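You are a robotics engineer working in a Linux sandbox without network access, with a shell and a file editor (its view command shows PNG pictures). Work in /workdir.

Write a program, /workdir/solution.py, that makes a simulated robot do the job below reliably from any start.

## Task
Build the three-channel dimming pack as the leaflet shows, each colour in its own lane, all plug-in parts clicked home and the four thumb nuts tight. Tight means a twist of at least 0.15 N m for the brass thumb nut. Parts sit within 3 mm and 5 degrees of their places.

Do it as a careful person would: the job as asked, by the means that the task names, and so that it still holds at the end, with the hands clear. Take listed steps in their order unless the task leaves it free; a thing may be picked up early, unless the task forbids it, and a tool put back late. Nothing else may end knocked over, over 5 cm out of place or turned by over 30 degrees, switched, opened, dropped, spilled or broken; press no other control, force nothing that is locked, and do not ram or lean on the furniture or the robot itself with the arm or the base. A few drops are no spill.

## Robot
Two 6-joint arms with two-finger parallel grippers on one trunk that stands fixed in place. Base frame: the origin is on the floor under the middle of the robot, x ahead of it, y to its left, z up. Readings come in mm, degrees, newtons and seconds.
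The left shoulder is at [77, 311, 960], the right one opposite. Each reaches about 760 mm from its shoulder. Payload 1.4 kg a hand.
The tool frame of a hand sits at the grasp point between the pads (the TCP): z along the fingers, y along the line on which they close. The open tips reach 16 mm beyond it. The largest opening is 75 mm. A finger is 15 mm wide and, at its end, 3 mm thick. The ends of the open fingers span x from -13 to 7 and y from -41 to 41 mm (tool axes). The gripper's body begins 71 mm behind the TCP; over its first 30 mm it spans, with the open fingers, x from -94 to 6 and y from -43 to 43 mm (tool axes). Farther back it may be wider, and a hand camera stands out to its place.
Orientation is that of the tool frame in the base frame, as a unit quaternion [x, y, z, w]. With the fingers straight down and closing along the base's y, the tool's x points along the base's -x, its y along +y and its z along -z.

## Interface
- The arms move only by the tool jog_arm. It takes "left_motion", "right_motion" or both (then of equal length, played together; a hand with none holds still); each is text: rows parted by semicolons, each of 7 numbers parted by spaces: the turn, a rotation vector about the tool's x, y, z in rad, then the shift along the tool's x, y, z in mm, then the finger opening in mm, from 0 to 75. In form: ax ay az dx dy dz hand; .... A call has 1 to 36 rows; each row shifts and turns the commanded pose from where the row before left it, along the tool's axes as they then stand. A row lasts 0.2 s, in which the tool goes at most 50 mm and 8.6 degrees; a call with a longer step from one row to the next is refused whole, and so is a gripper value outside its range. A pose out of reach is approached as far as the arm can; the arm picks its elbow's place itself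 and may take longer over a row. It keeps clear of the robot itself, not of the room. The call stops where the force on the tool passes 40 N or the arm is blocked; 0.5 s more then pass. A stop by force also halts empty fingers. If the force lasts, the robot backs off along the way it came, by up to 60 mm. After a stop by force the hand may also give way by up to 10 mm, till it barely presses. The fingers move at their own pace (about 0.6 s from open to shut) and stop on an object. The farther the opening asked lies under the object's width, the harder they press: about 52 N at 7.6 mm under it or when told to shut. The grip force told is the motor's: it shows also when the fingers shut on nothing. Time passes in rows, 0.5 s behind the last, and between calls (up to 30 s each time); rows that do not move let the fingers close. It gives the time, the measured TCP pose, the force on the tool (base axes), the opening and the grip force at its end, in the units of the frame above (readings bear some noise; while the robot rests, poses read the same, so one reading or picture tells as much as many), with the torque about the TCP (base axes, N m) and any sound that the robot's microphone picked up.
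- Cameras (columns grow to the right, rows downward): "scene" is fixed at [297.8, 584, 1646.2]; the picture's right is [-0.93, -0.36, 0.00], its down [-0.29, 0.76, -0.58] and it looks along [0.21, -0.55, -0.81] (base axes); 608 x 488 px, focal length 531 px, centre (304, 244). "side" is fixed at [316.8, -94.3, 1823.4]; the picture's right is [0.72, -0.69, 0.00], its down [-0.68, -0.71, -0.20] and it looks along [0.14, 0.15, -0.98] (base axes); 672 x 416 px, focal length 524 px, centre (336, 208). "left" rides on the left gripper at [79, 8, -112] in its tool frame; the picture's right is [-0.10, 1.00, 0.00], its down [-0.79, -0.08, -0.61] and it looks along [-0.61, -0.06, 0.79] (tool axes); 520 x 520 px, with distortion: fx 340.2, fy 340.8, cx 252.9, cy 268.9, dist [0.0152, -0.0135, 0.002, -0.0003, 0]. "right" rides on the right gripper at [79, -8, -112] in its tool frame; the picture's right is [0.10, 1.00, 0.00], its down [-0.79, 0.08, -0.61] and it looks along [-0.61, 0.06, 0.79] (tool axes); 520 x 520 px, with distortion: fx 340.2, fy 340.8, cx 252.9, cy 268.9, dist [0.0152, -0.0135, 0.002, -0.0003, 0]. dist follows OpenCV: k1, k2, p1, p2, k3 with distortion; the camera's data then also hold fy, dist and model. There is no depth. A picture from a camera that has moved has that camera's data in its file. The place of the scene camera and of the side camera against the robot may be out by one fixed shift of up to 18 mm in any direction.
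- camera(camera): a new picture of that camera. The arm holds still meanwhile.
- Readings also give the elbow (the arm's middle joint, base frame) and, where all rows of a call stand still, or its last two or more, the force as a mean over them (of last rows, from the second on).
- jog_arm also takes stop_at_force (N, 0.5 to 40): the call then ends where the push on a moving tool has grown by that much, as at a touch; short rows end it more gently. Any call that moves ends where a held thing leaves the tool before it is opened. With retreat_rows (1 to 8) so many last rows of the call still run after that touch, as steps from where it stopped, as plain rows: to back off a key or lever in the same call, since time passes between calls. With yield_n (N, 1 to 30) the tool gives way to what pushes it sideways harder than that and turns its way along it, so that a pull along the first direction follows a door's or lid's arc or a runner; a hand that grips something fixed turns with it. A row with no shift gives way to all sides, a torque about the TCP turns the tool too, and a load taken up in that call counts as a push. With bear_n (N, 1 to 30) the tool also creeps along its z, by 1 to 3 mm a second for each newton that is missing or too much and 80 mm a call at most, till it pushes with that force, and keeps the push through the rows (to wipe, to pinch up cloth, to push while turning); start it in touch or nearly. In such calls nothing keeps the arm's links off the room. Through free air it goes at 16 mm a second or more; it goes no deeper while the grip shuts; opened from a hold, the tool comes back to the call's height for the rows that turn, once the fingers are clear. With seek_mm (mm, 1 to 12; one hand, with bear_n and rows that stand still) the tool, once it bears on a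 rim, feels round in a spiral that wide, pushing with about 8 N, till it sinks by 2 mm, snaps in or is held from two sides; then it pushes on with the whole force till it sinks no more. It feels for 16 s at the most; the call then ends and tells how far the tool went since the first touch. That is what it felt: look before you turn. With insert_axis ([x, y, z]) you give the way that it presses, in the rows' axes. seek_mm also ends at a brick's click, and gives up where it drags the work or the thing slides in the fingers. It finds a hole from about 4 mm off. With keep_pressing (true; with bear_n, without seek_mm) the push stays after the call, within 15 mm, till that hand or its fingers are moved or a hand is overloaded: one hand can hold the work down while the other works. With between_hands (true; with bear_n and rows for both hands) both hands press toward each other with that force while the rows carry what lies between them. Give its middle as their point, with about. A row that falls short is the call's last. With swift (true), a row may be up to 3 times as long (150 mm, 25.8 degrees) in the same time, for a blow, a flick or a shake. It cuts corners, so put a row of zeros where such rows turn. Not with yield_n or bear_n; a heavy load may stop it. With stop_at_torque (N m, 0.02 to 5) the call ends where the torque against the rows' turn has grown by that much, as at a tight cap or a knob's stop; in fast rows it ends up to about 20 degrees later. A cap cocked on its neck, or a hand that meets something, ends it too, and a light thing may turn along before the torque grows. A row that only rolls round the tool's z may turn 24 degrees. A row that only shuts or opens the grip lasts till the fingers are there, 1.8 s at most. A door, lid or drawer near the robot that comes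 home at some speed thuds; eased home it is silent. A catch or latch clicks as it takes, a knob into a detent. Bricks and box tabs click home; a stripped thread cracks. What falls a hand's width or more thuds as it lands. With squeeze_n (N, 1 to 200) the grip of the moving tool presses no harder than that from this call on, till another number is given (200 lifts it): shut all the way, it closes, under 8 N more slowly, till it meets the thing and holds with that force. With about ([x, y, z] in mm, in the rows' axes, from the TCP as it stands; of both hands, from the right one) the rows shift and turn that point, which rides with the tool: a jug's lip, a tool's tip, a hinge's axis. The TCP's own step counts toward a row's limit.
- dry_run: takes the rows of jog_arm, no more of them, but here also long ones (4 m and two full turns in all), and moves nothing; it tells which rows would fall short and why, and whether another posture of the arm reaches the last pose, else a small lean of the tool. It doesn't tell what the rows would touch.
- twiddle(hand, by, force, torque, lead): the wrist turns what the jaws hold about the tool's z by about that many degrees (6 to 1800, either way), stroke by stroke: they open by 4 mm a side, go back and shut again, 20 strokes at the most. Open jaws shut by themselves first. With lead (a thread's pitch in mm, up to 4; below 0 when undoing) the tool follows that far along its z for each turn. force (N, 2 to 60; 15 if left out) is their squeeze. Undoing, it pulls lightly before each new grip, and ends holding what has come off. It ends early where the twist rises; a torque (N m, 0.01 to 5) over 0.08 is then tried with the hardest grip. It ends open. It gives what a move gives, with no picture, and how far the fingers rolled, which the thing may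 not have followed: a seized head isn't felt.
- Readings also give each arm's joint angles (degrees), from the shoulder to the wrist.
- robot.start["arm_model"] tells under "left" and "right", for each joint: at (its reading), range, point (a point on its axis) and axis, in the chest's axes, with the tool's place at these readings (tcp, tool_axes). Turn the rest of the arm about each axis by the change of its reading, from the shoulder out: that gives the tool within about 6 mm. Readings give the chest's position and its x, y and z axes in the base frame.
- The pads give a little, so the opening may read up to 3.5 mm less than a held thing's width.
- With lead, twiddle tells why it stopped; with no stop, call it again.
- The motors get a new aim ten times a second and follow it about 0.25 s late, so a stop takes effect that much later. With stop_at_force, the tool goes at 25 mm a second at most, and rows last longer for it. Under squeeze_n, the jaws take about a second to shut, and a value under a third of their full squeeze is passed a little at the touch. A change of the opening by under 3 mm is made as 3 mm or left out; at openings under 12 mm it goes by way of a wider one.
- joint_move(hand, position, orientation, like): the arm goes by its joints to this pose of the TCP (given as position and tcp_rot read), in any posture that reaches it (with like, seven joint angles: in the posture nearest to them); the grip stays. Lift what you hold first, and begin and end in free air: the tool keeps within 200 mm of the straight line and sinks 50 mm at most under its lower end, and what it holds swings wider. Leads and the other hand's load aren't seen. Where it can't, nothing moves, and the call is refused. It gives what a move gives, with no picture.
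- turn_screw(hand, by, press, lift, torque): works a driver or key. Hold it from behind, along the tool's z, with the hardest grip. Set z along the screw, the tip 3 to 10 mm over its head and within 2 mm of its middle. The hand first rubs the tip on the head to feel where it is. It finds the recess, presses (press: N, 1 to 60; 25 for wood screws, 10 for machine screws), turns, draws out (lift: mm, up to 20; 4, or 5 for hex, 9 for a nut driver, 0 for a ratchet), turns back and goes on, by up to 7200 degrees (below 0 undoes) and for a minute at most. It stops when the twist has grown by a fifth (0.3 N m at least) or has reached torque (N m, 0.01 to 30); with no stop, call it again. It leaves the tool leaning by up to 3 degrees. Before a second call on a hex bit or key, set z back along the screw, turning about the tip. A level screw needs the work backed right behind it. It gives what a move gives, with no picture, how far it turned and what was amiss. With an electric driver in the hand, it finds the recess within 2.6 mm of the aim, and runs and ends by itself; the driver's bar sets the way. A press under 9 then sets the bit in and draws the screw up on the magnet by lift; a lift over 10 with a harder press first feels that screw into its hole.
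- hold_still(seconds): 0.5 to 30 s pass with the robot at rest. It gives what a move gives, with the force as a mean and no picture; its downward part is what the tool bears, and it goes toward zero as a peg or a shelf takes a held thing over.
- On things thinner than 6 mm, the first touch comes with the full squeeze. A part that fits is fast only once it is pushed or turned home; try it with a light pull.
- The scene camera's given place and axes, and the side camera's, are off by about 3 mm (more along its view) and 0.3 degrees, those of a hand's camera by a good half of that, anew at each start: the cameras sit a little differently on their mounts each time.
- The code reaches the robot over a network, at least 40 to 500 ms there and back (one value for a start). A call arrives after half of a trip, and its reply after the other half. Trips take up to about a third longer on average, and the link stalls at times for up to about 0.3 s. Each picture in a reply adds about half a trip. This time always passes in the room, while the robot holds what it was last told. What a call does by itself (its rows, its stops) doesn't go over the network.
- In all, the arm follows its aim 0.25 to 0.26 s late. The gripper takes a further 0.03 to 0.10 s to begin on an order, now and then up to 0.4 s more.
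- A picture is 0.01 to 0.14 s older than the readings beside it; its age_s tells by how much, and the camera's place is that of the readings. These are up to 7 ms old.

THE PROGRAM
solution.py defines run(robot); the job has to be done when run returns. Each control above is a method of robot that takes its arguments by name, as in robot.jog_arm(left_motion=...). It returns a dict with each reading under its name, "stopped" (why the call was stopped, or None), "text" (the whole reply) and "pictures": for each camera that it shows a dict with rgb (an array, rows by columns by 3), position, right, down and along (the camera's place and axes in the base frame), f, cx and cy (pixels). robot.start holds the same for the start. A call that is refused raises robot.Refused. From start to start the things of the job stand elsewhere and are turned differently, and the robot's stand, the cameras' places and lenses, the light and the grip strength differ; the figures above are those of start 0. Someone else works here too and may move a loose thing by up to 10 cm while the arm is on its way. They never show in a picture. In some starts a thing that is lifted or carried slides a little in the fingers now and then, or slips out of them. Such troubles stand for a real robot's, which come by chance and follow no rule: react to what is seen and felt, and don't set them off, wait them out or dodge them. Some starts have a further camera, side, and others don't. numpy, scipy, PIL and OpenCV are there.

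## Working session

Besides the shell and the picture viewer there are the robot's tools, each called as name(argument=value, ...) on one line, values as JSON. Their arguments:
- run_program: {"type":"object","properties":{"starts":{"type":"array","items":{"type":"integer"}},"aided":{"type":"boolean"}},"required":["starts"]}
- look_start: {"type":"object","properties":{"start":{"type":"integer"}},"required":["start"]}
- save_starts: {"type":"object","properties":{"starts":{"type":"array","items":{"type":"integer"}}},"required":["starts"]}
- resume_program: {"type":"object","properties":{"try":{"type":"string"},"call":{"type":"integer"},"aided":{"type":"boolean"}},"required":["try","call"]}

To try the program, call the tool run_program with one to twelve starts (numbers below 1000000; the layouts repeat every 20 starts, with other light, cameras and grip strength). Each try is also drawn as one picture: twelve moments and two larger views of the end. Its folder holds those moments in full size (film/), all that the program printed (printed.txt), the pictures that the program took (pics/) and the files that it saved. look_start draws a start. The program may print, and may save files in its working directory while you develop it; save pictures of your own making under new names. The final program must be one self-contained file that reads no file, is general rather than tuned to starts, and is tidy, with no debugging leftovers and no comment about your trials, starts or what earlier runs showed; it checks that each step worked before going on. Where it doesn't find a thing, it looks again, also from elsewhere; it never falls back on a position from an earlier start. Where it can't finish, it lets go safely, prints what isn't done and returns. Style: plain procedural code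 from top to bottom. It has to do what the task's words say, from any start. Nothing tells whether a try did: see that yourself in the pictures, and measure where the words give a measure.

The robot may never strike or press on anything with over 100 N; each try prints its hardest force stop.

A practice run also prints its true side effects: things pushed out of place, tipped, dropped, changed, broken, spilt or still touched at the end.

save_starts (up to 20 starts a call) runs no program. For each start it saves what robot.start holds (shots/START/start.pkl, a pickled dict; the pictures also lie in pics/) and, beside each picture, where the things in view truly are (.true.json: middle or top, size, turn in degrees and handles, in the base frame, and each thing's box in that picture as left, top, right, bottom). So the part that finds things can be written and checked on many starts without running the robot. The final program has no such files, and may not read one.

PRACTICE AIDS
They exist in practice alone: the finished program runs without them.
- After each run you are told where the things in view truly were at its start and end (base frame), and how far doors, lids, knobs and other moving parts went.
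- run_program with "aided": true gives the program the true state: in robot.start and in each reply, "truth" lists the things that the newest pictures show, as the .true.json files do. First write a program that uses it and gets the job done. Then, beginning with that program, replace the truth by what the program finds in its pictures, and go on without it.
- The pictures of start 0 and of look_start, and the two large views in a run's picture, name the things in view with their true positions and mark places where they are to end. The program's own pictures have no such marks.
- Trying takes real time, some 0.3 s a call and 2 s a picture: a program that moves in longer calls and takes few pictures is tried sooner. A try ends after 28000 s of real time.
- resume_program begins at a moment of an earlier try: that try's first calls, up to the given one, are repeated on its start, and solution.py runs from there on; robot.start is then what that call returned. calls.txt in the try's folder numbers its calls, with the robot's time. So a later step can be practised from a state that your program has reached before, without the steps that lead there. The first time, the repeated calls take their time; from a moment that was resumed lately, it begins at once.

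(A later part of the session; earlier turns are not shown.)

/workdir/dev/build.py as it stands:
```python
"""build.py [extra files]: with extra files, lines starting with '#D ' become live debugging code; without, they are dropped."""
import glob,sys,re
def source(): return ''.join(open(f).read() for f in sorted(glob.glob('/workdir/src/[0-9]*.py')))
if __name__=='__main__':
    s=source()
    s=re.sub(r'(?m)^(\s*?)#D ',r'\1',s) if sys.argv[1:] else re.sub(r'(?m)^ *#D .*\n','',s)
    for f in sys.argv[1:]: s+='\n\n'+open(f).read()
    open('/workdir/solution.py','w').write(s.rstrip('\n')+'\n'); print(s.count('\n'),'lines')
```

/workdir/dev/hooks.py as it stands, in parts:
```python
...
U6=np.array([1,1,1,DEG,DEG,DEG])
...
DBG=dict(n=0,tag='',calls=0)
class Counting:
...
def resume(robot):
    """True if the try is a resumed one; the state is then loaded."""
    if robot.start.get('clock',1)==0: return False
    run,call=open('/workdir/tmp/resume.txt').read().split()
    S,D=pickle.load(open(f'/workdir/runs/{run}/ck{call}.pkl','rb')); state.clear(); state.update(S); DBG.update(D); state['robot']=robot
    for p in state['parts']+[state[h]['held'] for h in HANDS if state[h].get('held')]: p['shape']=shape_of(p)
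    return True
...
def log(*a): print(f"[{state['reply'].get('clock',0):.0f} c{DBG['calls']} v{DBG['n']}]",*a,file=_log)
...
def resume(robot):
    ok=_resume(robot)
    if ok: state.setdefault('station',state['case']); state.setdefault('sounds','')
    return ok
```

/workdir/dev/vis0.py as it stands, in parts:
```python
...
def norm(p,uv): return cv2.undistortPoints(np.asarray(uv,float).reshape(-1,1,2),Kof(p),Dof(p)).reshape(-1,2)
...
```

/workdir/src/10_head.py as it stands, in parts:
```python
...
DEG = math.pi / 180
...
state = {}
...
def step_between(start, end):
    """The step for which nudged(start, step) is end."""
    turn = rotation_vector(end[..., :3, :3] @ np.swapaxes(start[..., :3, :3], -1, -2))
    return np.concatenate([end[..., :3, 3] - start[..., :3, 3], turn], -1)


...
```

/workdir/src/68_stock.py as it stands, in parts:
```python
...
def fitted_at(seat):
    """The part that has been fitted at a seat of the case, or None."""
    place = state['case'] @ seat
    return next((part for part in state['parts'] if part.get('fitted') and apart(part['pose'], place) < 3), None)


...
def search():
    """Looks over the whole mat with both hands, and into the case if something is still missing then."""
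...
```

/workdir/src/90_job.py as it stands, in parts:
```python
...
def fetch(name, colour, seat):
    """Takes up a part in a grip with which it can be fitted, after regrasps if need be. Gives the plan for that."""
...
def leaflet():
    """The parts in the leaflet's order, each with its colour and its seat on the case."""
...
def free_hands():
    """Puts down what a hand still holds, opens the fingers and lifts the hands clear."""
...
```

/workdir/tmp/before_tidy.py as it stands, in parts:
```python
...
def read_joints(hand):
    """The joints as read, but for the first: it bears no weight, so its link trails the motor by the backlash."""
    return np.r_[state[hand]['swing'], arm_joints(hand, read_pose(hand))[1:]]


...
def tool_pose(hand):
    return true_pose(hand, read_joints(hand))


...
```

```bash
cd /workdir; python3 - <<'E'
import glob,re
import numpy as np
rows=[]
for f in sorted(glob.glob('runs/03[7-9]*/log.txt')+glob.glob('runs/040*/log.txt')):
    L=open(f).read().split('\n')
    for i,l in enumerate(L):
        if 'PULL' in l:
            v=[float(x) for x in re.search(r'PULL \[(.*?)\]',l).group(1).split()]
            fz=re.findall(r'\[(.*?)\]',l)[2]
            nxt=[x for x in L[i+1:i+12] if 'nut turns' in x or 'NUT LANDED' in x]
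            prev=[x for x in L[max(0,i-8):i] if 'gauged' in x][-1:]
            rows.append((v[2],f[5:17],fz,nxt[0][-40:] if nxt else '',prev[0][-22:] if prev else ''))
rows.sort()
z=np.array([r[0] for r in rows]); print(len(z),np.histogram(z,bins=np.arange(-2,12,.5)))
for r in rows:
    if r[0]>1.6: print(r)
E
```

```text
184 (array([ 0,  0,  0,  0, 24, 75, 37, 16,  4,  2,  1,  3,  1,  2,  2,  3,  1,
        2,  3,  1,  2,  3,  0,  1,  1,  0,  0]), array([-2. , -1.5, -1. , -0.5,  0. ,  0.5,  1. ,  1.5,  2. ,  2.5,  3. ,
        3.5,  4. ,  4.5,  5. ,  5.5,  6. ,  6.5,  7. ,  7.5,  8. ,  8.5,
        9. ,  9.5, 10. , 10.5, 11. , 11.5]))
(1.61, '037_start70/', '-2.2, -2.0, -6.4', ' c402 v122]   nut turns [0.14 1.01 7.64]', 'ed [ 0.88 -0.7   6.4 ]')
(1.66, '039_start112', '-4.5, 2.3, -4.2', '86]   nut turns 0.42 [ 1.15 -0.69  4.23]', 'ed [ 0.22 -1.11  6.4 ]')
(1.68, '037_start71/', '-1.9, 2.0, -3.9', ' c480 v118]   nut turns [0.21 0.93 5.2 ]', 'ed [-0.53  0.52  6.4 ]')
(1.68, '040_start131', '-4.6, 5.8, -4.3', '19]   nut turns 0.42 [-0.78 -0.91  5.94]', 'ed [-0.65 -1.14  6.4 ]')
(1.7, '039_start110', '0.9, -0.6, -6.1', ' v290]   nut turns 0.42 [0.62 0.11 5.02]', 'ed [ 0.41 -0.33  6.4 ]')
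(1.7, '040_start128', '4.7, -4.8, -6.0', '67]   nut turns 0.42 [-0.37 -0.27  4.26]', 'ed [-1.3  -0.52  6.4 ]')
(1.7, '040_start136', '-2.1, 2.0, -6.5', ' v316]   nut turns 0.42 [0.39 1.11 4.52]', 'ed [-0.71  0.85  6.4 ]')
(1.72, '039_start119', '-3.7, 1.2, -6.1', '38]   nut turns 0.42 [ 0.47 -0.29  5.  ]', 'ed [ 0.35 -0.97  6.4 ]')
(1.79, '037_start75/', '4.2, -4.7, -2.6', '29 v117]   nut turns [ 0.52 -0.16  4.63]', 'ed [-0.07 -0.09  6.4 ]')
(1.81, '038_start88/', '-4.8, 3.5, -4.8', '47]   nut turns 0.42 [-1.21  0.63  5.12]', 'ed [-1.37  0.08  6.4 ]')
(1.87, '037_start77/', '-4.4, 1.6, -5.7', '204 v66]   nut turns [ 0.34 -0.35  5.53]', 'ed [-1.43 -0.47  6.4 ]')
(1.94, '040_start135', '-4.7, 3.5, -5.8', '76]   nut turns 0.42 [-1.28  0.04  5.74]', 'ed [-1.68 -0.45  6.4 ]')
(1.99, '037_start73/', '3.1, 1.6, -10.6', '4 c321 v94]   nut turns [0.47 0.29 4.98]', 'ed [-1.02  0.15  6.4 ]')
(2.13, '039_start110', '4.9, 3.0, -9.4', '30]   nut turns 0.42 [ 0.6  -0.18  5.4 ]', 'ed [ 0.86 -0.75  6.4 ]')
(2.29, '039_start110', '-6.8, -5.9, -3.8', '69]   nut turns 0.17 [ 0.6  -0.1   5.09]', 'ed [ 1.49 -0.17  6.4 ]')
(2.33, '037_start70/', '3.9, 4.4, -5.2', ' c320 v101]   nut turns [0.22 0.27 5.68]', 'ed [ 0.56 -1.36  6.4 ]')
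(2.4, '037_start72/', '-1.7, 0.0, -7.3', '53 v124]   nut turns [-1.11 -0.39  5.1 ]', 'auged [0.79 2.26 6.4 ]')
(2.51, '037_start70/', '0.3, 1.0, -8.8', '64 v137]   nut turns [-0.09 -0.53  3.55]', 'ed [ 0.14 -0.73  6.4 ]')
(2.76, '040_start126', '-0.2, 0.3, -0.5', '[1684 c1106 v293]   nut turns 0.42 False', 'auged [0.56 2.63 6.4 ]')
(3.34, '037_start63/', '9.7, 2.6, -2.8', '19 v105]   nut turns [ 0.33 -1.39  2.26]', 'ed [ 0.05 -1.31  6.4 ]')
(3.59, '037_start71/', '-2.1, 1.0, -1.7', '5 c318 v82]   nut turns [1.04 0.37 5.15]', 'ed [-0.08  0.85  6.4 ]')
(3.97, '037_start71/', '-1.6, 0.5, -3.4', '39 v108]   nut turns [-0.05  0.41  3.66]', 'ed [-0.21  0.48  6.4 ]')
(3.97, '037_start77/', '1.1, 0.9, -1.3', '268 v81]   nut turns [-0.11 -1.01  3.99]', 'ed [-1.36 -0.45  6.4 ]')
(4.38, '038_start84/', '0.2, 0.8, -1.6', ' 0.25 -0.34 -0.01] stroke 31 aim [0. 0.]', 'ed [ 0.62 -0.    6.4 ]')
(4.5, '037_start72/', '-2.1, -1.4, -6.5', ' 0.23 -0.2 ] stroke 31 aim [-1.17  0.56]', 'ed [-1.31 -1.13  6.4 ]')
(4.53, '037_start73/', '-0.5, -0.8, -2.5', '249 v79]   nut turns [-0.87  0.55  5.62]', 'ed [-0.59 -0.51  6.4 ]')
(5.31, '037_start75/', '-4.1, 1.9, -2.3', '5 c310 v87]   nut turns [0.43 0.67 6.05]', 'ed [-1.46  0.24  6.4 ]')
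(5.39, '040_start128', '-0.8, 0.3, -1.6', '-1.11  0.05 -0.7 ] stroke 31 aim [0. 0.]', 'ed [ 0.03 -1.16  6.4 ]')
(5.63, '037_start75/', '0.6, -0.5, -1.9', '2 c353 v99]   nut turns [0.58 0.67 5.39]', 'ed [ 0.94 -0.16  6.4 ]')
(5.77, '037_start73/', '-0.1, -1.4, -1.3', '170 v61]   nut turns [-0.13  0.01  4.51]', 'ed [-0.67 -0.29  6.4 ]')
(5.98, '037_start63/', '-3.0, -3.0, -1.2', '34 v131]   nut turns [-0.18 -0.84  3.79]', 'ed [ 0.09 -1.39  6.4 ]')
(6.02, '040_start126', '1.7, -0.1, -0.8', ' 0.76 -1.42  0.18] stroke 31 aim [0. 0.]', 'ed [ 0.27 -0.28  6.4 ]')
(6.7, '037_start72/', '1.3, 0.0, -1.5', '-0.15  0.16] stroke 31 aim [ 0.81 -1.02]', 'auged [0.33 2.2  6.4 ]')
(6.79, '040_start128', '0.3, -0.6, -1.8', ' 1.29 -0.71 -0.13] stroke 31 aim [0. 0.]', 'auged [0.33 0.   6.4 ]')
(7.08, '037_start77/', '1.0, 0.2, -2.4', '309 v90]   nut turns [-0.87 -0.35  3.87]', 'ed [-1.21 -0.22  6.4 ]')
(7.16, '040_start131', '2.7, 0.8, -0.8', ' 0.85 -0.93 -0.2 ] stroke 31 aim [0. 0.]', 'ed [ 0.11 -1.    6.4 ]')
(7.29, '037_start73/', '-1.9, -0.3, -2.2', '210 v70]   nut turns [-0.43 -0.18  4.09]', 'ed [-0.77 -0.74  6.4 ]')
(7.89, '037_start77/', '3.3, -2.1, -1.2', '349 v99]   nut turns [-0.7  -0.4   4.35]', 'ed [-1.4  -0.06  6.4 ]')
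(8.32, '037_start75/', '0.4, -0.3, -1.7', '91 v108]   nut turns [-0.64  0.18  3.51]', 'ed [-1.32  0.18  6.4 ]')
(8.42, '037_start77/', '-1.4, 1.0, -0.9', '204 v66]   nut turns [ 0.34 -0.35  5.53]', 'ed [-1.43 -0.47  6.4 ]')
(8.5, '037_start63/', '-0.4, 0.2, -1.9', '2 c349 v90]   nut turns [0.64 0.01 5.88]', 'ed [-0.27 -1.25  6.4 ]')
(8.62, '037_start75/', '2.2, -4.0, -0.7', '29 v117]   nut turns [ 0.52 -0.16  4.63]', 'ed [-0.07 -0.09  6.4 ]')
(8.82, '037_start63/', '0.5, 0.4, -2.2', '64 v115]   nut turns [-0.3  -0.51  3.96]', 'ed [-0.41 -0.04  6.4 ]')
(9.86, '037_start71/', '9.4, 5.7, -0.7', '391 v97]   nut turns [ 1.06 -0.45  3.43]', 'ed [ 0.41 -0.5   6.4 ]')
(10.1, '037_start73/', '-1.0, -0.2, -2.1', '4 c321 v94]   nut turns [0.47 0.29 4.98]', 'ed [-1.02  0.15  6.4 ]')
```

```bash
cd /workdir; F='refit\|creep\|line_up\|found\|case match\|twist\|  end \|drag \|anchor\|stops so far'; grep -v "$F" runs/040_start136/log.txt | awk -F'[][ ]' '($2>1130 && $2<1340)' | cut -c1-230 | head -50; echo; grep -v "found\|case match\|twist\|  end \|drag \|anchor\|stops so far" runs/040_start128/log.txt | awk -F'[][ ]' '($2>990 && $2<1420)' | grep -v line_up | cut -c1-230 | head -70
```

```text
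[1134 c844 v213]   examined green dimmer [146.5 259.5   5.2] tilt 90 score 0.80 lead 0.15 marks 0.89 sunk 0.27 3 views
[1134 c844 v213] plan green dimmer [146.5 259.5   5.2] tilt 90 score 0.80 lead 0.15 marks 0.89 sunk 0.27 ('left', 36.0, '1.7', 't46 y7', 't-35 y-100', False)
[1142 c850 v214]     shut 35.0 for 36.0 50.6
[1164 c866 v219]   examined green dimmer [138.9 256.1   2.5] tilt 0 score 0.74 lead 0.28 marks -0.17 sunk -0.03 3 views
[1164 c866 v219] plan green dimmer [138.9 256.1   2.5] tilt 0 score 0.74 lead 0.28 marks -0.17 sunk -0.03 ('left', 30.0, '1.3', 't0 y-10', 't-0 y-85', True)
[1175 c876 v220]     shut 29.3 for 30.0 50.7
[1192 c889 v226]   TOUCH dimmer [ 4.55  0.2   6.45 -0.15 -0.18 -0.01] excess -0.3 tool over aim -1.1
[1197 c892 v227]   LANDED dimmer [ 0.24  0.18  3.97 -0.23  0.47 -0.11] aim [0. 0.] tips 5.6
[1200 c893 v227]     press 21 J2 6.8 
[1202 c894 v227]     press 28 J2 9.0 
[1205 c895 v227]     press 36 J2 11.3 
[1212 c902 v227]   HIGHER [-0.08  0.57 -1.05  0.16  0.02 -0.11]
[1218 c905 v228]   LANDED dimmer [ 0.19  0.22  3.91 -0.44  0.56  0.21] aim [0. 0.] tips 6.8
[1221 c906 v228]     press 36 J2 11.3 
[1221 c907 v228]   !! jog_arm stopped in row 8 (left hand): the arm was blocked (hand on something outside); the commanded pose is now the measured one []
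[1223 c907 v228]     press 43 J2 13.6 
[1223 c908 v228]   !! jog_arm stopped in row 7 (left hand): the force on the tool passed its limit at 46 N (the readings are from after the stop); the commanded pose is now the measured one []
[1225 c908 v228]     press 50 J2 15.8 
[1225 c908 v228] TROUBLE the dimmer did not go home
[1225 c908 v228] CK 908 trouble
[1252 c931 v233]   examined green dimmer [-24.2 156.8   2.4] tilt 1 score 0.76 lead 0.37 marks 0.10 sunk 0.30 3 views
[1252 c931 v233] plan green dimmer [-24.2 156.8   2.4] tilt 1 score 0.76 lead 0.37 marks 0.10 sunk 0.30 ('left', 30.0, '1.2', 't0 y-10', 't-0 y-85', True)
[1262 c939 v234]     shut 29.0 for 30.0 50.8
[1273 c948 v238]   TOUCH dimmer [ 2.9   0.07  6.69  0.25 -0.1  -0.02] excess -0.1 tool over aim -0.8
[1279 c951 v239]   LANDED dimmer [ 0.02  0.16  3.9  -0.46 -0.22  0.01] aim [0. 0.] tips 14.5
[1279 c952 v239]   !! jog_arm None ['heard: snap']
[1282 c952 v239]     press 22 J2 6.8 snap
[1282 c953 v240]   HOME dimmer [-0.09 -0.62  1.69 -0.85 -0.33  0.01]
[1285 c956 v240] CK 956 DONE fit_part dimmer green rss 261 cpu 60
[1296 c964 v243]   examined blue dimmer [ 64.6 398.6  -8.3] tilt 1 score 0.79 lead 0.44 marks 0.69 sunk -0.31 3 views
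[1296 c964 v243] plan blue dimmer [ 64.6 398.6  -8.3] tilt 1 score 0.79 lead 0.44 marks 0.69 sunk -0.31 ('left', 30.0, '1.1', 't1 y66', 't-0 y-85', True)
[1309 c976 v244]     shut 29.0 for 30.0 51.1
[1331 c991 v251]   TOUCH dimmer [ 4.57 -1.7   6.96 -0.28 -0.33 -0.09] excess 0.2 tool over aim -0.2
[1336 c994 v252]   LANDED dimmer [ 0.08  0.17  4.06  0.1   0.15 -0.2 ] aim [0. 0.] tips 11.2
[1336 c995 v252]   !! jog_arm None ['heard: snap']
[1339 c995 v252]     press 19 J2 6.8 snap
[1339 c996 v253]   HOME dimmer [ 0.56 -0.18  1.31 -0.25  0.46 -0.05]

[993 c754 v200]     refit dimmer [ 0.01 -0.06 -0.15 -0.14] match 0.62 n 109 col 1.00 [ 0.04 -0.6   0.49 -0.37 -0.04  0.06]
[993 c754 v200]   TOUCH dimmer [-2.12 -3.77  6.03 -0.13  0.01 -0.26] excess -0.8 tool over aim -1.3
[998 c757 v201]     refit dimmer [-0.02 -0.02 -0.11 -0.1 ] match 0.62 n 109 col 1.00 [ 0.03 -0.49  0.42 -0.1  -0.03  0.06]
[998 c757 v201]   LANDED dimmer [-0.54 -2.54  6.01 -0.05  0.13 -0.31] aim [0. 0.] tips 12.0
[1004 c760 v202]     refit dimmer [-0.04 -0.05 -0.12 -0.12] match 0.59 n 108 col 1.00 [ 0.06 -0.43  0.44 -0.03 -0.03  0.07]
[1004 c760 v202]   LANDED dimmer [ 0.19  0.35  3.45  0.26  0.32 -0.39] aim [0. 0.] tips 12.0
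[1004 c761 v202]   !! jog_arm None ['heard: snap']
[1006 c761 v202]     press 23 J2 6.4 snap
[1006 c762 v203]   HOME dimmer [-0.17  1.    0.48  0.42  0.48 -0.12]
[1010 c765 v203] CK 765 DONE fit_part dimmer green rss 263 cpu 57
[1024 c774 v206]   examined blue dimmer [  6.5 392.1  -0. ] tilt 90 score 0.67 lead 0.33 marks 0.00 sunk 0.88 3 views
[1024 c774 v206] plan blue dimmer [  6.5 392.1  -0. ] tilt 90 score 0.67 lead 0.33 marks 0.00 sunk 0.88 ('left', 36.0, '2.3', 't2 y-20', 't2 y60', False)
[1030 c778 v207]     refit dimmer [0.61 0.62] match 0.90 n 121 col 1.00 [-0.67 -1.87 -1.67 -0.63 -0.27  0.03]
[1032 c779 v207]     creep [ 0.42 -0.2   1.09  0.05 -0.07  0.21]
[1037 c784 v207]     creep [-0.91 -1.26  2.02 -0.64  0.06  0.21]
[1038 c785 v207]     shut 29.4 for 36.0 54.5
[1038 c785 v207] TROUBLE the fingers missed the dimmer
[1038 c785 v207] CK 785 trouble
[1121 c849 v232]   examined blue dimmer [  9.3 396.3   1.8] tilt 90 score 0.60 lead 0.32 marks 0.00 sunk 0.02 3 views
[1121 c849 v232] plan blue dimmer [  9.3 396.3   1.8] tilt 90 score 0.60 lead 0.32 marks 0.00 sunk 0.02 ('left', 30.0, '2.4', 't-2 y-15', 't-2 y90', False)
[1128 c853 v233]     refit dimmer [0.44 0.44] match 0.84 n 121 col 1.00 [ 0.14 -0.23 -2.34 -1.24  0.29  0.37]
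[1133 c858 v233]     creep [-1.48 -3.3   9.2  -0.56 -0.04  0.12]
[1139 c864 v233]     creep [-1.8  -2.68 -7.14  0.05  0.19 -0.03]
[1140 c865 v233]     shut 0.0 for 30.0 39.5
[1140 c865 v233] TROUBLE the fingers missed the dimmer
[1140 c865 v233] CK 865 trouble
[1224 c929 v258]   examined blue dimmer [  8.8 398.9  -6.1] tilt 90 score 0.53 lead 0.31 marks 0.00 sunk 1.17 3 views
[1224 c929 v258] plan blue dimmer [  8.8 398.9  -6.1] tilt 90 score 0.53 lead 0.31 marks 0.00 sunk 1.17 ('left', 36.0, '2.4', 't18 y-12', 't18 y60', False)
[1230 c933 v259]     refit dimmer [0.69 0.69] match 0.92 n 125 col 1.00 [ 1.11 -2.43 -1.97 -0.28 -0.79 -0.03]
[1234 c937 v259]     creep [ 1.79  0.2   1.8  -0.01 -0.36  0.11]
[1238 c941 v259]     creep [ 1.25  0.51 -0.11  0.26 -0.51  0.04]
[1240 c942 v259]     shut 35.2 for 36.0 56.1
[1241 c944 v260]     refit dimmer [0.42 0.42 0.3  0.28] match 0.91 n 79 col 1.00 [ 1.32 -0.45  0.08  0.65  2.27 -0.08]
[1245 c946 v261]     refit dimmer [0.44 0.44 0.32 0.32] match 0.91 n 84 col 0.75 [ 0.08  0.06 -0.08  0.74 -0.29 -0.04]
[1246 c947 v261]     creep [ 1.14 -0.69  0.63  0.03 -0.01 -0.12]
[1261 c957 v264]   examined blue dimmer [  4.2 326.4   4.9] tilt 89 score 0.79 lead 0.35 marks 0.75 sunk 1.11 3 views
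[1261 c957 v264] plan blue dimmer [  4.2 326.4   4.9] tilt 89 score 0.79 lead 0.35 marks 0.75 sunk 1.11 ('left', 36.0, '2.1', 't-33 y61', 't53 y-40', False)
[1266 c961 v265]     refit dimmer [0.39 0.39] match 0.88 n 90 col 1.00 [-1.7  -0.77 -7.99  0.62 -0.22  0.02]
[1269 c964 v265]     creep [-0.89 -0.06  0.08 -0.4  -0.22 -0.22]
[1272 c967 v265]     creep [ 0.03 -0.13 -2.07  0.29 -0.12  0.37]
[1273 c968 v265]     shut 35.0 for 36.0 56.2
[1274 c970 v266]     refit dimmer [0.45 0.46 0.33 0.35] match 0.84 n 86 col 1.00 [-0.6  -1.8   2.96  0.84 -0.55 -0.11]
[1279 c972 v267]     refit dimmer [0.44 0.45 0.32 0.32] match 0.75 n 87 col 1.00 [-0.48  0.31 -0.05  0.92  1.22  0.04]
[1280 c973 v267]     creep [ 0.81 -0.2   0.63 -0.19 -0.36 -0.13]
[1292 c983 v270]   examined blue dimmer [-17.6 158.8   2.3] tilt 0 score 0.73 lead 0.32 marks 0.10 sunk 0.05 3 views
[1292 c983 v270] plan blue dimmer [-17.6 158.8   2.3] tilt 0 score 0.73 lead 0.32 marks 0.10 sunk 0.05 ('right', 30.0, '1.6', 't20 y49', 't20 y88', True)
[1301 c988 v271]     refit dimmer [-0.94 -0.94] match 0.03 n 146 col 0.00 [ 1.9  -0.96 -0.35  0.06 -0.18 -0.71]
[1301 c988 v271] TROUBLE the dimmer is no longer there
[1301 c988 v271] CK 988 trouble
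[1382 c1051 v296]   examined blue dimmer [ 55.3 213.1   1.8] tilt 0 score 0.76 lead 0.35 marks 0.17 sunk 1.23 3 views
[1382 c1051 v296] plan blue dimmer [ 55.3 213.1   1.8] tilt 0 score 0.76 lead 0.35 marks 0.17 sunk 1.23 ('left', 30.0, '6.0', 't4 y-124', 't4 y50', False)
[1390 c1055 v297]     refit dimmer [0.43 0.44] match 0.78 n 157 col 1.00 [-0.03 -2.63 -0.96 -0.69  0.55 -0.22]
[1394 c1059 v297]     creep [-1.14  0.74 -1.63  0.01  0.05  0.03]
[1399 c1064 v297]     creep [-0.72  0.34 -0.1  -0.15  0.1  -0.23]
[1400 c1065 v297]     shut 29.2 for 30.0 55.9
[1401 c1067 v298]     refit dimmer [0.25 0.25 0.13 0.13] match 0.72 n 128 col 0.75 [-0.12  0.18 -0.2  -0.04 -0.09 -0.05]
[1407 c1069 v299]     refit dimmer [0.33 0.32 0.2  0.21] match 0.68 n 129 col 1.00 [ 0.12  0.02 -0.15 -0.21  0.17  0.  ]
[1408 c1070 v299]     creep [ 0.67 -0.97  0.81  0.01 -0.02 -0.2 ]
```

```bash
cd /workdir; sed -n '846,868p' runs/040_start128/calls.txt | cut -c1-200; awk -F'[][ ]' '($2>1115 && $2<1145)' runs/040_start128/log.txt | cut -c1-200; sed -n 1,99p src/55_room.py; python3 - <<'E'
import glob,re
import numpy as np
for f in sorted(glob.glob('/workdir/runs/03[89]*/log.txt')+glob.glob('/workdir/runs/040*/log.txt')):
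    for l in open(f):
        if 'creep' in l:
            v=np.array([float(x) for x in re.search(r'creep \[(.*?)\]',l).group(1).split()])
            if np.linalg.norm(v[:3])>5: print(f[14:26],l.strip())
E
```

```text
846 1118.7 s jog_arm
847 1118.7 s camera
848 1121.4 s jog_arm
849 1121.5 s camera
850 1123.9 s jog_arm
851 1124.7 s joint_move
852 1128.2 s jog_arm
853 1128.3 s camera
854 1129.3 s jog_arm
855 1130.3 s jog_arm
856 1131.2 s jog_arm
857 1132.2 s jog_arm
858 1133.2 s jog_arm
859 1134.4 s jog_arm
860 1135.3 s jog_arm
861 1136.3 s jog_arm
862 1137.2 s jog_arm
863 1138.2 s jog_arm
864 1139.2 s jog_arm
865 1140.3 s jog_arm
866 1141.1 s jog_arm
867 1142.7 s jog_arm
868 1143.5 s jog_arm
[1121 c849 v232]   examined blue dimmer [  9.3 396.3   1.8] tilt 90 score 0.60 lead 0.32 marks 0.00 sunk 0.02 3 views
[1121 c849 v232] plan blue dimmer [  9.3 396.3   1.8] tilt 90 score 0.60 lead 0.32 marks 0.00 sunk 0.02 ('left', 30.0, '2.4', 't-2 y-15', 't-2 y90', False)
[1124 c850 v232]     anchor left [ 0.03 -0.04 -0.28  0.35  0.09 -0.04]
[1128 c853 v233]     refit dimmer [0.44 0.44] match 0.84 n 121 col 1.00 [ 0.14 -0.23 -2.34 -1.24  0.29  0.37]
[1133 c858 v233]     creep [-1.48 -3.3   9.2  -0.56 -0.04  0.12]
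[1139 c864 v233]     creep [-1.8  -2.68 -7.14  0.05  0.19 -0.03]
[1140 c865 v233]     shut 0.0 for 30.0 39.5
[1140 c865 v233] TROUBLE the fingers missed the dimmer
[1140 c865 v233] CK 865 trouble
# ---------------------------------------------------------------------------------------------------- finding a way

MAP_CORNER, MAP_SIZE = np.array([0., -900.]), (1000, 1700)
HEADROOM = 62.
BAR = make_shape([block(260, 860, 815, 862, 30)], spacing=999)
TABLE = block(700, 1200, -99, -TABLE_DROP, 100)
MAT = block(310, 758, -TABLE_DROP, -MAT_DROP, -45.5, -8)
SURROUNDINGS = [block(900, 200, -99, 900, 0, -690), block(300, 300, -99, 40, 210, 585),
                *(block(100, 480, -99, 60 * k - 20, 145 + 20 * k, -10) for k in range(1, 7))]


def hand_points(gap):
    """Points on the outside of the gripper, its camera and the wrist, in the tool frame."""
    lengths = np.r_[0, np.cumsum(np.linalg.norm(np.diff(FINGER[:, :2], axis=0), axis=1))]
    back = np.column_stack([np.interp(np.arange(0, lengths[-1] - 15, 6), lengths, column) for column in FINGER.T])
    front = [(z, FINGER_EDGE, np.interp(-z, -FINGER[:, 0], FINGER[:, 2])) for z in np.arange(FINGER[0, 0], -70, -7)]
    fingers = [[x, side * (gap / 2 + y), z] for z, x, thick in [*back, *front] for side in (-1, 1) for y in (0, thick)]
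    body = [[x, y, z] for x in (-98, 10) for y in np.linspace(-48, 48, 7) for z in (-68, -100)]
    camera = [[x, y, z] for x, z in ((90, -100), (104, -118), (109, -128), (70, -114), (50, -116), (28, -116))
              for y in (-27, -9, 9, 27)]
    return np.vstack([fingers, body, camera, circle(45, -170, -44, count=6), circle(45, -250, -44, count=6)])


def height_map(things, swell=2):
    """The top of everything over each mm of the floor plan, for (solids, pose) pairs on the station."""
    tops = np.full(MAP_SIZE, 600, np.float32)
    placed = [carry(pose, points) for solids, pose in things for points in solids]
    for points in sorted(placed, key=lambda points: points[:, 2].max()):
        outline = cv2.convexHull(np.round((points[:, :2] - MAP_CORNER)[:, ::-1] * 8).astype(np.int32))
        cv2.fillConvexPoly(tops, outline, float(points[:, 2].max()), shift=3)
    return cv2.dilate(tops, cv2.getStructuringElement(cv2.MORPH_ELLIPSE, (2 * swell + 1,) * 2))


def clearance(tops, poses, points):
    """How high the points of each pose stay over the map."""
    placed = carry(poses, points)
    cells = np.clip(np.rint(placed[..., :2] - MAP_CORNER).astype(int), 0, np.array(MAP_SIZE) - 1)
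    return (placed[..., 2] - tops[cells[..., 0], cells[..., 1]]).min(-1)


def fixtures():
    """Table, mat, wall, cloth, leaflet, the rack that the plate comes on, the robot's bar, and the case."""
    if 'case' not in state:
        return [([TABLE], frame([500, 0, BOARD_Z]))]
    return [([TABLE, MAT, *SURROUNDINGS, *state['rack']], state['station']), (BAR['solids'], np.eye(4)),
            ([block(132, 232, -9, 0), *CASE['solids']], state['case'])]


def obstacles(without=()):
    return fixtures() + [(part['shape']['solids'], part['pose']) for part in state['parts']
                         if not any(part is other for other in without)]


def moving_points(hand):
    """The gripper with what it holds."""
    points, held = hand_points(state[hand]['gap']), state[hand].get('held')
    return np.vstack([points, carry(held['grip'], held['shape']['corners'])]) if held else points


def overhead(pose, points):
    """The pose, lifted where needed so that the points pass over everything on the mat."""
    return raised(pose, max(0., BOARD_Z + HEADROOM - carry(pose, points)[:, 2].min()))


def travel(hand, goal, gap=None):
    """Takes the tool straight up, across and straight down to the goal."""
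    if not state[hand]['anchored']:
        rise(hand)
    start, points = tool_pose(hand), moving_points(hand)
    tops = height_map(obstacles(), 8)
    for extra in (0, 25, 50, 90, 140):
        lift, drop = raised(overhead(start, points), extra), raised(overhead(goal, points), extra)
        across = np.linspace(readings_for(hand, lift), readings_for(hand, drop), 24)
        if min(clearance(tops, true_pose(hand, across[2:-2]), points).min(), body_room(hand, across[2:-2]).min()) > 8:
            break
    follow(hand, np.vstack([straight(hand, start, lift), across, straight(hand, drop, goal)]), gap=gap)


def rise(hand):
    """Lifts the tool clear of the work, and makes its commanded pose known if a stop has lost it."""
    start = tool_pose(hand)
    follow(hand, straight(hand, start, overhead(raised(start, 10.), moving_points(hand))), .5)
    if not state[hand]['anchored']:
        anchor(hand)


def nudge(hand, step):
    """Shifts the commanded pose by a small step, if the joints have room, taking up the first one's backlash."""
    arm = state[hand]
    aim = arm_joints(hand, nudged(arm_pose(hand, arm['aim']), step))
    if (aim < JOINT_LOW).any() or (aim > JOINT_HIGH).any():
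        return
    swing = aim[0] - arm['aim'][0]
    slack = arm['swing'] - arm_joints(hand, read_pose(hand))[0] + BACKLASH * np.sign(swing)
    aim[0] += slack * min(1, abs(swing) / (.04 * DEG)) ** 2
    if not play(hand, paced(hand, [arm['aim'], aim], .5)):
        raise Trouble(f'the {hand} arm was stopped: {state["reply"]["stopped"]}')


038_start84/ [728 c544 v154]     creep [ -2.65   0.22 -16.54  -0.09   0.5    0.25]
038_start84/ [915 c683 v186]     creep [ 2.88 -0.32  4.63 -0.08 -0.67 -0.03]
038_start84/ [1159 c814 v217]     creep [ 0.69  0.09 -6.01  0.09 -0.54  0.11]
038_start84/ [1188 c838 v224]     creep [ 13.16  12.99 -19.24  -3.27   2.46  -0.23]
038_start86/ [1846 c1116 v292]     creep [ 0.19 -0.63 -7.92  0.05 -0.28 -0.18]
038_start88/ [1083 c674 v177]     creep [ 1.72  1.23  7.45  0.49 -0.31 -0.14]
038_start88/ [1647 c986 v259]     creep [ 0.24  0.51 -8.46  0.06 -0.23  0.04]
038_start91/ [1366 c939 v235]     creep [-2.35  3.62 -4.06  0.21  0.22  0.38]
038_start94/ [528 c345 v100]     creep [-1.54 -1.92 -5.37 -0.25  0.65 -0.18]
039_start101 [1230 c857 v224]     creep [ 0.54  0.53 -5.91  0.14 -0.14  0.04]
039_start102 [534 c402 v112]     creep [ 2.27  2.97  7.13  0.45 -0.36 -0.28]
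039_start102 [640 c478 v129]     creep [ 1.55  0.21  5.33  0.17 -0.48  0.2 ]
039_start102 [1395 c993 v257]     creep [-0.14 -0.71 -8.04 -0.34  0.15 -0.01]
039_start109 [1276 c852 v232]     creep [-0.36 -1.5  -4.78 -0.51 -0.2   0.22]
039_start110 [366 c247 v72]     creep [ 0.59 -1.1   7.37 -0.06 -0.38 -0.03]
039_start110 [1236 c835 v217]     creep [ 1.53  2.21  6.28  0.8  -0.53  0.01]
039_start112 [622 c358 v104]     creep [ -5.89   3.78 -10.5    0.26   0.27  -0.02]
039_start112 [756 c438 v130]     creep [-7.36  2.94 -9.75  0.22 -0.15  0.03]
039_start112 [933 c543 v162]     creep [  0.67   6.07 -11.11  -0.28   0.21   0.29]
039_start112 [1060 c620 v188]     creep [  0.81   6.63 -11.9   -0.19  -0.23   0.22]
039_start112 [1191 c699 v214]     creep [ -1.11   3.74 -10.87   0.22   0.73  -0.15]
039_start112 [1318 c776 v240]     creep [ 0.54  0.69 -9.88 -0.04  0.28  0.23]
039_start112 [1890 c1113 v334]     creep [ 0.46 -0.52 -7.86 -0.09 -0.26  0.04]
039_start113 [915 c629 v172]     creep [-1.53 -2.2  -4.78 -0.88  0.35 -0.25]
040_start123 [1295 c810 v225]     creep [-4.37  1.79 -3.54 -0.11  0.06  0.17]
040_start123 [1492 c933 v254]     creep [-3.42  1.42 -4.24  0.02  0.2   0.49]
040_start124 [1190 c752 v211]     creep [-1.35 -2.88 -5.19 -0.63  0.45 -0.41]
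040_start124 [1549 c926 v254]     creep [-0.1  -0.31 -6.56  0.01  0.05 -0.05]
040_start126 [826 c584 v165]     creep [-1.37  2.92 -4.34  0.19  0.14 -0.21]
040_start126 [1631 c1073 v282]     creep [ 0.86 -0.15 -5.25 -0.33 -0.97 -0.02]
040_start126 [2269 c1458 v391]     creep [-1.33 -3.01 -5.69  0.08  0.45 -0.02]
040_start128 [1133 c858 v233]     creep [-1.48 -3.3   9.2  -0.56 -0.04  0.12]
040_start128 [1139 c864 v233]     creep [-1.8  -2.68 -7.14  0.05  0.19 -0.03]
040_start131 [783 c594 v150]     creep [ -3.85  -1.34 -15.06  -0.04   0.38  -0.2 ]
040_start136 [1174 c875 v220]     creep [ 3.41 -0.27  5.1  -0.29 -0.92 -0.22]
```

```bash
cd /workdir; cat dev/x6.py; ls runs/040_start136/ck*; awk -F'[][ ]' '($2>1160 && $2<1182)' runs/040_start136/log.txt | cut -c1-200; sed -n '866,877p' runs/040_start136/calls.txt;  awk -F'[][ ]' '($2>350 && $2<375)' runs/039_start110/log.txt | cut -c1-200; sed -n '236,250p' runs/039_start110/calls.txt; ls runs/039_start110/ck* | tr '\n' ' '
```

```text
import resource
TIME_LIMIT = 4200.
_persist=persist
def persist(step,*a):
    c=DBG['calls']; ok=_persist(step,*a)
    if DBG['calls']>c: checkpoint(('DONE ' if ok else 'FAILED ')+step.__name__+' '+' '.join(x for x in a if isinstance(x,str))+' rss %d cpu %.0f'%(resource.getrusage(resource.RUSAGE_SELF).ru_maxrss/1024,time.process_time()))
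    if step is calibrate: log('case',state['numbers'][42:],'tips',len(state[a[0]]['tips']),np.array(state[a[0]]['terms'][12:15]),'sightings',len(state[a[0]]['sightings']))
    return ok
def run(robot):
    robot=Counting(robot); steps=leaflet()
    try:
        if not resume(robot):
            DBG['tag']='cal'; begin(robot)
            if not (persist(locate_case) and all(persist(calibrate, hand) for hand in HANDS)): return
        else:
            free_hands()
        DBG['tag']='work'
        if not state['counted']: persist(search)
        if not any(p.get('fitted') for p in state['parts']): persist(draw_case_near)
        while steps and persist(fit_part, *steps[0]): steps.pop(0)
        if not steps: persist(put_case_back)
        log('ALL DONE' if not steps else 'NOT DONE %d'%len(steps))
    except Exception: log('CRASH',traceback.format_exc()); checkpoint('crash'); return
    persist(withdraw)
runs/040_start136/ck101.pkl
runs/040_start136/ck1028.pkl
runs/040_start136/ck1122.pkl
runs/040_start136/ck1239.pkl
runs/040_start136/ck1336.pkl
runs/040_start136/ck1431.pkl
runs/040_start136/ck1468.pkl
runs/040_start136/ck1512.pkl
runs/040_start136/ck1547.pkl
runs/040_start136/ck1586.pkl
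runs/040_start136/ck1622.pkl
runs/040_start136/ck1658.pkl
runs/040_start136/ck1692.pkl
runs/040_start136/ck1697.pkl
runs/040_start136/ck209.pkl
runs/040_start136/ck252.pkl
runs/040_start136/ck287.pkl
runs/040_start136/ck29.pkl
runs/040_start136/ck323.pkl
runs/040_start136/ck366.pkl
runs/040_start136/ck474.pkl
runs/040_start136/ck5.pkl
runs/040_start136/ck512.pkl
runs/040_start136/ck54.pkl
runs/040_start136/ck613.pkl
runs/040_start136/ck636.pkl
runs/040_start136/ck796.pkl
runs/040_start136/ck836.pkl
runs/040_start136/ck908.pkl
runs/040_start136/ck956.pkl
runs/040_start136/ck999.pkl
[1164 c866 v219]   examined green dimmer [138.9 256.1   2.5] tilt 0 score 0.74 lead 0.28 marks -0.17 sunk -0.03 3 views
[1164 c866 v219] plan green dimmer [138.9 256.1   2.5] tilt 0 score 0.74 lead 0.28 marks -0.17 sunk -0.03 ('left', 30.0, '1.3', 't0 y-10', 't-0 y-85', True)
[1165 c867 v219]     anchor left [ 0.02 -0.13 -0.15  0.02 -0.03  0.  ]
[1169 c870 v220]     refit dimmer [0.51 0.53] match 0.79 n 161 col 1.00 [-0.54 -0.46 -1.34  0.01 -0.08  0.23]
[1169 c870 v220]     creep [-0.25  0.54 -1.35  0.25 -0.04  0.37]
[1174 c875 v220]     creep [ 3.41 -0.27  5.1  -0.29 -0.92 -0.22]
[1175 c876 v220]     shut 29.3 for 30.0 50.7
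[1177 c878 v221]     refit dimmer [0.41 0.42 0.3  0.3 ] match 0.79 n 124 col 1.00 [ 0.8  -0.28  0.43 -0.27 -1.26 -0.02]
866 1163.8 s camera
867 1165.2 s jog_arm
868 1166.0 s joint_move
869 1168.8 s jog_arm
870 1169.0 s camera
871 1170.3 s jog_arm
872 1171.3 s jog_arm
873 1172.3 s jog_arm
874 1173.3 s jog_arm
875 1174.3 s jog_arm
876 1175.3 s jog_arm
877 1176.8 s jog_arm
[359 c241 v71]   examined white outlet [184.5 181.4   5.8] tilt 1 score 0.68 lead 0.12 marks 0.84 sunk 1.72 3 views
[359 c241 v71] plan white outlet [184.5 181.4   5.8] tilt 1 score 0.68 lead 0.12 marks 0.84 sunk 1.72 ('left', 34.0, '2.9', 't37 y-1', 't36 y-40', False)
[361 c242 v71]     anchor left [ 0.07 -0.21  0.47 -0.44 -0.15 -0.06]
[364 c245 v72]     refit outlet [0.26 0.24] match 0.68 n 128 col 1.00 [-1.25 -0.62 -0.16  0.44 -2.17 -0.14]
[366 c247 v72]     creep [ 0.59 -1.1   7.37 -0.06 -0.38 -0.03]
[372 c252 v72]     creep [ 0.47 -0.05  1.23 -0.42 -0.37  0.22]
[373 c253 v72]     shut 33.2 for 34.0 49.6
236 353.9 s jog_arm
237 354.1 s camera
238 356.7 s jog_arm
239 356.9 s camera
240 359.2 s jog_arm
241 359.4 s camera
242 361.2 s jog_arm
243 362.1 s joint_move
244 363.8 s jog_arm
245 364.1 s camera
246 365.3 s jog_arm
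247 366.4 s jog_arm
248 367.9 s jog_arm
249 369.1 s jog_arm
250 370.2 s jog_arm
runs/039_start110/ck101.pkl runs/039_start110/ck1084.pkl runs/039_start110/ck1180.pkl runs/039_start110/ck1270.pkl runs/039_start110/ck1362.pkl runs/039_start110/ck1400.pkl runs/039_start110/ck1434.pkl runs/039_start110/ck1468.pkl runs/039_start110/ck1508.pkl runs/039_start110/ck1546.pkl runs/039_start110/ck1583.pkl runs/039_start110/ck1613.pkl runs/039_start110/ck1618.pkl runs/039_start110/ck195.pkl runs/039_start110/ck232.pkl runs/039_start110/ck29.pkl runs/039_start110/ck299.pkl runs/039_start110/ck366.pkl runs/039_start110/ck5.pkl runs/039_start110/ck506.pkl runs/039_start110/ck54.pkl runs/039_start110/ck599.pkl runs/039_start110/ck696.pkl runs/039_start110/ck759.pkl runs/039_start110/ck855.pkl runs/039_start110/ck916.pkl runs/039_start110/ck947.pkl runs/039_start110/ck982.pkl 
```

```bash
cd /workdir; cat > dev/x7.py <<'E'
_creep=creep; _play=play; GOAL=[None]
def creep(hand,goal,within):
    GOAL[0]=goal; log('      creep from',step_between(tool_pose(hand),goal)/U6,'J',read_joints(hand)/DEG,'aim-read',(state[hand]['aim']-read_joints(hand))/DEG,'droop',state[hand]['droop']/DEG)
    try: _creep(hand,goal,within)
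    finally: GOAL[0]=None
def play(hand,aims,*a,**k):
    before=state[hand]['aim'].copy(); r0=read_joints(hand); ok=_play(hand,aims,*a,**k)
    if GOAL[0] is not None:
        log('        ',sys._getframe(1).f_code.co_name,len(aims),'daim',(state[hand]['aim']-before)/DEG,'dread',(read_joints(hand)-r0)/DEG,'aim-read',(state[hand]['aim']-read_joints(hand))/DEG,'err',step_between(tool_pose(hand),GOAL[0])/U6, state['reply']['text'][:0])
    return ok
def run(robot):
    robot=Counting(robot); steps=leaflet()
    try:
        resume(robot); free_hands(); DBG['tag']='work'
        step=next(s for s in steps if not fitted_at(s[2]))
        state['setbacks']=0
        fetch(*step)
        log('ALL DONE')
    except Exception: log('CRASH',traceback.format_exc())
E
grep -n "^\[.*CK" runs/039_start110/log.txt | head -6; echo "039_start110 232" > tmp/resume.txt; python3 dev/build.py dev/hooks.py dev/x7.py; sed -n '228,234p' runs/039_start110/calls.txt
```

```text
3:[5 c5 v1] CK 5 DONE locate_case  rss 119 cpu 0
5:[32 c29 v12] CK 29 DONE calibrate left rss 138 cpu 3
8:[74 c54 v23] CK 54 DONE calibrate right rss 139 cpu 6
32:[144 c101 v44] CK 101 DONE search  rss 264 cpu 21
77:[290 c195 v58] CK 195 DONE draw_case_near  rss 264 cpu 24
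102:[345 c232 v68] CK 232 DONE fit_part outlet white rss 264 cpu 25
2376 lines
228 341.0 s jog_arm
229 341.2 s camera
230 342.4 s jog_arm
231 343.5 s jog_arm
232 345.0 s jog_arm
233 348.1 s jog_arm
234 349.3 s jog_arm
```

resume_program(try="039_start110", call=232)

```text
start 110: the program ran to its end; ended at 415 s after 51 calls; force stops 0; side effects: pack outlet2 is still touched; picture: runs/041_start110/film.png
truly, at the start (base frame, mm): black face plate middle [576.0, -403.0, 778.0], turned -90.0 degrees; white outlet module middle [609.0, 173.0, 767.0], turned -90.0 degrees; white outlet module middle [389.0, -61.0, 767.0], turned -73.0 degrees; white outlet module middle [609.0, 33.0, 767.0], turned -90.0 degrees; yellow fuse middle [666.0, 243.0, 751.0], turned -100.0 degrees; yellow fuse middle [565.0, 27.0, 757.0], turned 64.0 degrees; yellow fuse middle [512.0, 71.0, 757.0], turned -107.0 degrees; red dimmer module middle [490.0, 133.0, 766.0], turned -61.0 degrees; green dimmer module middle [561.0, 130.0, 766.0], turned 5.0 degrees; blue dimmer module middle [478.0, 264.0, 763.0], turned 28.0 degrees; brass thumb nut middle [362.0, 184.0, 757.0], turned -122.0 degrees; brass thumb nut middle [336.0, -38.0, 751.0], turned -89.0 degrees; brass thumb nut middle [363.0, 48.0, 757.0], turned -65.0 degrees; brass thumb nut middle [345.0, 100.0, 757.0], turned -146.0 degrees; red lamp lens middle [422.0, -425.0, 758.0], turned -10.0 degrees; green lamp lens middle [432.0, -517.0, 758.0], turned -91.0 degrees
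truly, at the end (base frame, mm): black face plate middle [576.0, -403.0, 778.0], turned -90.0 degrees; white outlet module middle [609.0, 173.0, 767.0], turned -90.0 degrees; white outlet module middle [457.0, -80.0, 777.0], turned -92.0 degrees; white outlet module middle [484.0, 17.0, 796.0], turned -129.0 degrees; yellow fuse middle [666.0, 243.0, 751.0], turned -101.0 degrees; yellow fuse middle [565.0, 27.0, 757.0], turned 65.0 degrees; yellow fuse middle [512.0, 71.0, 757.0], turned -107.0 degrees; red dimmer module middle [490.0, 133.0, 766.0], turned -61.0 degrees; green dimmer module middle [561.0, 130.0, 766.0], turned 5.0 degrees; blue dimmer module middle [478.0, 264.0, 763.0], turned 28.0 degrees; brass thumb nut middle [362.0, 184.0, 757.0], turned -122.0 degrees; brass thumb nut middle [410.0, 99.0, 757.0], turned -27.0 degrees; brass thumb nut middle [363.0, 48.0, 757.0], turned -65.0 degrees; brass thumb nut middle [345.0, 100.0, 757.0], turned -146.0 degrees; red lamp lens middle [422.0, -425.0, 758.0], turned -10.0 degrees; green lamp lens middle [432.0, -517.0, 758.0], turned -91.0 degrees
```

```bash
cd /workdir; cut -c1-260 runs/041_start110/log.txt | head -50
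```

```text
[353 c238 v68]     anchor left [-0.06 -0.03  0.03  0.    0.    0.07]
[364 c245 v71]   examined white outlet [184.3 181.2   5.9] tilt 1 score 0.70 lead 0.12 marks 0.83 sunk 1.55 3 views
[364 c245 v71] plan white outlet [184.3 181.2   5.9] tilt 1 score 0.70 lead 0.12 marks 0.83 sunk 1.55 ('left', 34.0, '3.0', 't37 y-1', 't36 y-40', False)
[366 c246 v71]     anchor left [ 0.02  0.2  -0.47  0.32 -0.02 -0.1 ]
[368 c249 v72]     refit outlet [0.35 0.36] match 0.73 n 128 col 1.00 [-0.25 -1.18 -1.06  0.42 -0.42 -0.68]
[368 c249 v72]       creep from [ 0.46 -0.79  1.08  0.45 -0.69 -0.4 ] J [-29.57  69.   -47.66 -53.79  18.32  22.74] aim-read [ 0.28  0.26  0.28 -0.26 -0.01 -0.19] droop [-0.   -0.08 -0.01  0.02  0.12  0.06]
[370 c250 v72]          nudge 2 daim [-0.44 -0.37  0.72 -0.81  0.41 -0.46] dread [ 0.    0.19 -0.22 -0.1   0.08 -0.5 ] aim-read [-0.16 -0.29  1.21 -0.96  0.33 -0.15] err [-0.37 -0.98  1.5   0.16 -0.53 -0.05] 
[371 c251 v72]          nudge 2 daim [-0.2  -0.01 -0.3   0.33  0.05  0.08] dread [-0.11  0.1  -0.22  0.2   0.15 -0.06] aim-read [-0.25 -0.4   1.14 -0.83  0.23 -0.01] err [ 0.03 -0.38  1.43 -0.02 -0.53  0.03] 
[371 c251 v72]     creep [ 0.03 -0.38  1.43 -0.02 -0.53  0.03]
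[371 c251 v72]       creep from [  0.03  -0.38 -24.57  -0.02  -0.53   0.03] J [-29.68  69.28 -48.1  -53.69  18.55  22.18] aim-read [-0.25 -0.4   1.14 -0.83  0.23 -0.01] droop [-0.   -0.08 -0.01  0.02  0.12  0.06]
[372 c252 v72]          follow 4 daim [-0.12  2.    2.58 -4.6   0.45 -0.07] dread [-0.11  1.35  3.27 -4.99  0.38  0.05] aim-read [-0.27  0.26  0.44 -0.44  0.31 -0.12] err [ 0.11 -0.33  0.53 -0.09 -0.06 -0.11] 
[372 c252 v72]     creep [ 0.11 -0.33  0.53 -0.09 -0.06 -0.11]
[374 c253 v72]     shut 33.2 for 34.0 49.5
[375 c255 v73]     refit outlet [0.16 0.16 0.04 0.04] match 0.66 n 74 col 1.00 [-0.59 -0.21  0.47 -0.02  0.5  -0.  ]
[378 c257 v74]     refit outlet [0.24 0.26 0.17 0.08] match 0.73 n 75 col 1.00 [-0.82  0.71  0.42  0.69  0.91  0.04]
[378 c257 v74]       creep from [  2.8    0.84 -15.21  -0.83  -0.9   -0.04] J [-34.18  43.08   5.72 -84.35  -1.42  -5.65] aim-read [ 0.05  0.69 -0.38 -0.03 -0.62 -0.49] droop [ 0.14  0.06 -0.34  0.15 -0.14 -0.02]
[380 c258 v74]          follow 3 daim [ 0.73  1.63  1.85 -4.65 -0.22 -0.09] dread [ 0.43  1.85  1.34 -3.98 -0.52 -0.36] aim-read [ 0.35  0.48  0.13 -0.69 -0.32 -0.22] err [ 0.71 -0.88  0.42 -0.22 -0.34  0.13] 
[380 c258 v74]     creep [ 0.71 -0.88  0.42 -0.22 -0.34  0.13]
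[384 c261 v74]     anchor left [ 0.03 -0.06  0.13 -0.23  0.01  0.12]
[392 c268 v77]   examined white outlet [ 59.6 157.4   6.5] tilt 0 score 0.93 lead 0.15 marks 0.98 sunk 0.10 3 views
[392 c268 v77] plan white outlet [ 59.6 157.4   6.5] tilt 0 score 0.93 lead 0.15 marks 0.98 sunk 0.10 ('right', 34.0, '1.7', 't4 y140', 't4 y-3', True)
[398 c270 v77]     anchor right [ 0.01 -0.14 -0.19  0.3  -0.03 -0.18]
[404 c273 v78]     refit outlet [0.26 0.26] match 0.91 n 133 col 0.62 [-0.76  1.94 -1.18  0.71  0.31  0.35]
[404 c273 v78]       creep from [ 0.53  0.35  1.12  0.84  0.15 -0.09] J [ 41.84  65.5  -47.15 -22.17   3.09  98.48] aim-read [ 0.08  0.07  0.53 -0.37  0.29  0.12] droop [-0.08 -0.15  0.09 -0.03 -0.   -0.09]
[405 c274 v78]          nudge 2 daim [-0.46 -0.43  0.58 -0.49  0.59  0.08] dread [-0.02 -0.19  1.22 -0.84  0.57  0.05] aim-read [-0.36 -0.18 -0.11 -0.03  0.32  0.15] err [ 2.59  0.18  5.13  0.53 -0.35 -0.12] 
[406 c275 v78]          nudge 2 daim [-0.2  -0.18 -0.3  -0.01  0.14  0.09] dread [-0.24 -0.38  0.21 -0.48  0.24  0.06] aim-read [-0.32  0.03 -0.62  0.44  0.22  0.18] err [ 0.16 -0.04  2.85 -0.08 -0.02  0.06] 
[406 c275 v78]     creep [ 0.16 -0.04  2.85 -0.08 -0.02  0.06]
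[406 c275 v78]       creep from [  0.16  -0.04 -23.15  -0.08  -0.02   0.06] J [ 41.58  64.93 -45.72 -23.49   3.9   98.6 ] aim-read [-0.32  0.03 -0.62  0.44  0.22  0.18] droop [-0.08 -0.15  0.09 -0.03 -0.   -0.09]
[408 c276 v78]          follow 4 daim [ 0.04  1.47  3.96 -4.88 -0.29  0.08] dread [-0.02  0.85  3.7  -4.55  0.    0.02] aim-read [-0.27  0.65 -0.36  0.11 -0.08  0.24] err [ 0.61  0.53  0.28 -0.08 -0.02  0.06] 
[409 c277 v78]          nudge 2 daim [-0.    0.26 -0.58  0.32  0.    0.  ] dread [-0.01  0.06  0.16 -0.22 -0.   -0.09] aim-read [-0.25  0.85 -1.1   0.64 -0.07  0.34] err [ 0.6   0.72  1.48 -0.07 -0.02  0.17] 
[410 c278 v78]          nudge 2 daim [ 0.05  0.24 -0.78  0.54 -0.   -0.01] dread [ 0.    0.64 -1.28  0.59 -0.1   0.07] aim-read [-0.21  0.45 -0.59  0.59  0.03  0.25] err [-1.01 -0.31  1.32 -0.03  0.09  0.1 ] 
[411 c279 v78]          nudge 2 daim [ 0.26 -0.42  0.56 -0.14 -0.   -0.04] dread [ 0.   -0.11 -0.14  0.31  0.1   0.12] aim-read [ 0.05  0.14  0.11  0.14 -0.08  0.09] err [-0.67 -0.42 -0.2  -0.08 -0.01 -0.02] 
[412 c280 v78]          nudge 2 daim [ 0.02 -0.26  0.56 -0.3  -0.   -0.01] dread [ 0.    0.14 -0.09  0.05 -0.06 -0.  ] aim-read [ 0.08 -0.25  0.75 -0.2  -0.02  0.08] err [-0.62 -0.16  0.57  0.03 -0.05 -0.01] 
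[412 c280 v78]     creep [-0.62 -0.16  0.57  0.03 -0.05 -0.01]
[413 c281 v78]     shut 33.2 for 34.0 50.0
[415 c283 v79]     refit outlet [0.52 0.52 0.4  0.4 ] match 0.97 n 106 col 0.88 [ 0.45 -0.3   0.86  0.18  0.09  0.03]
[415 c283 v79] ALL DONE
```

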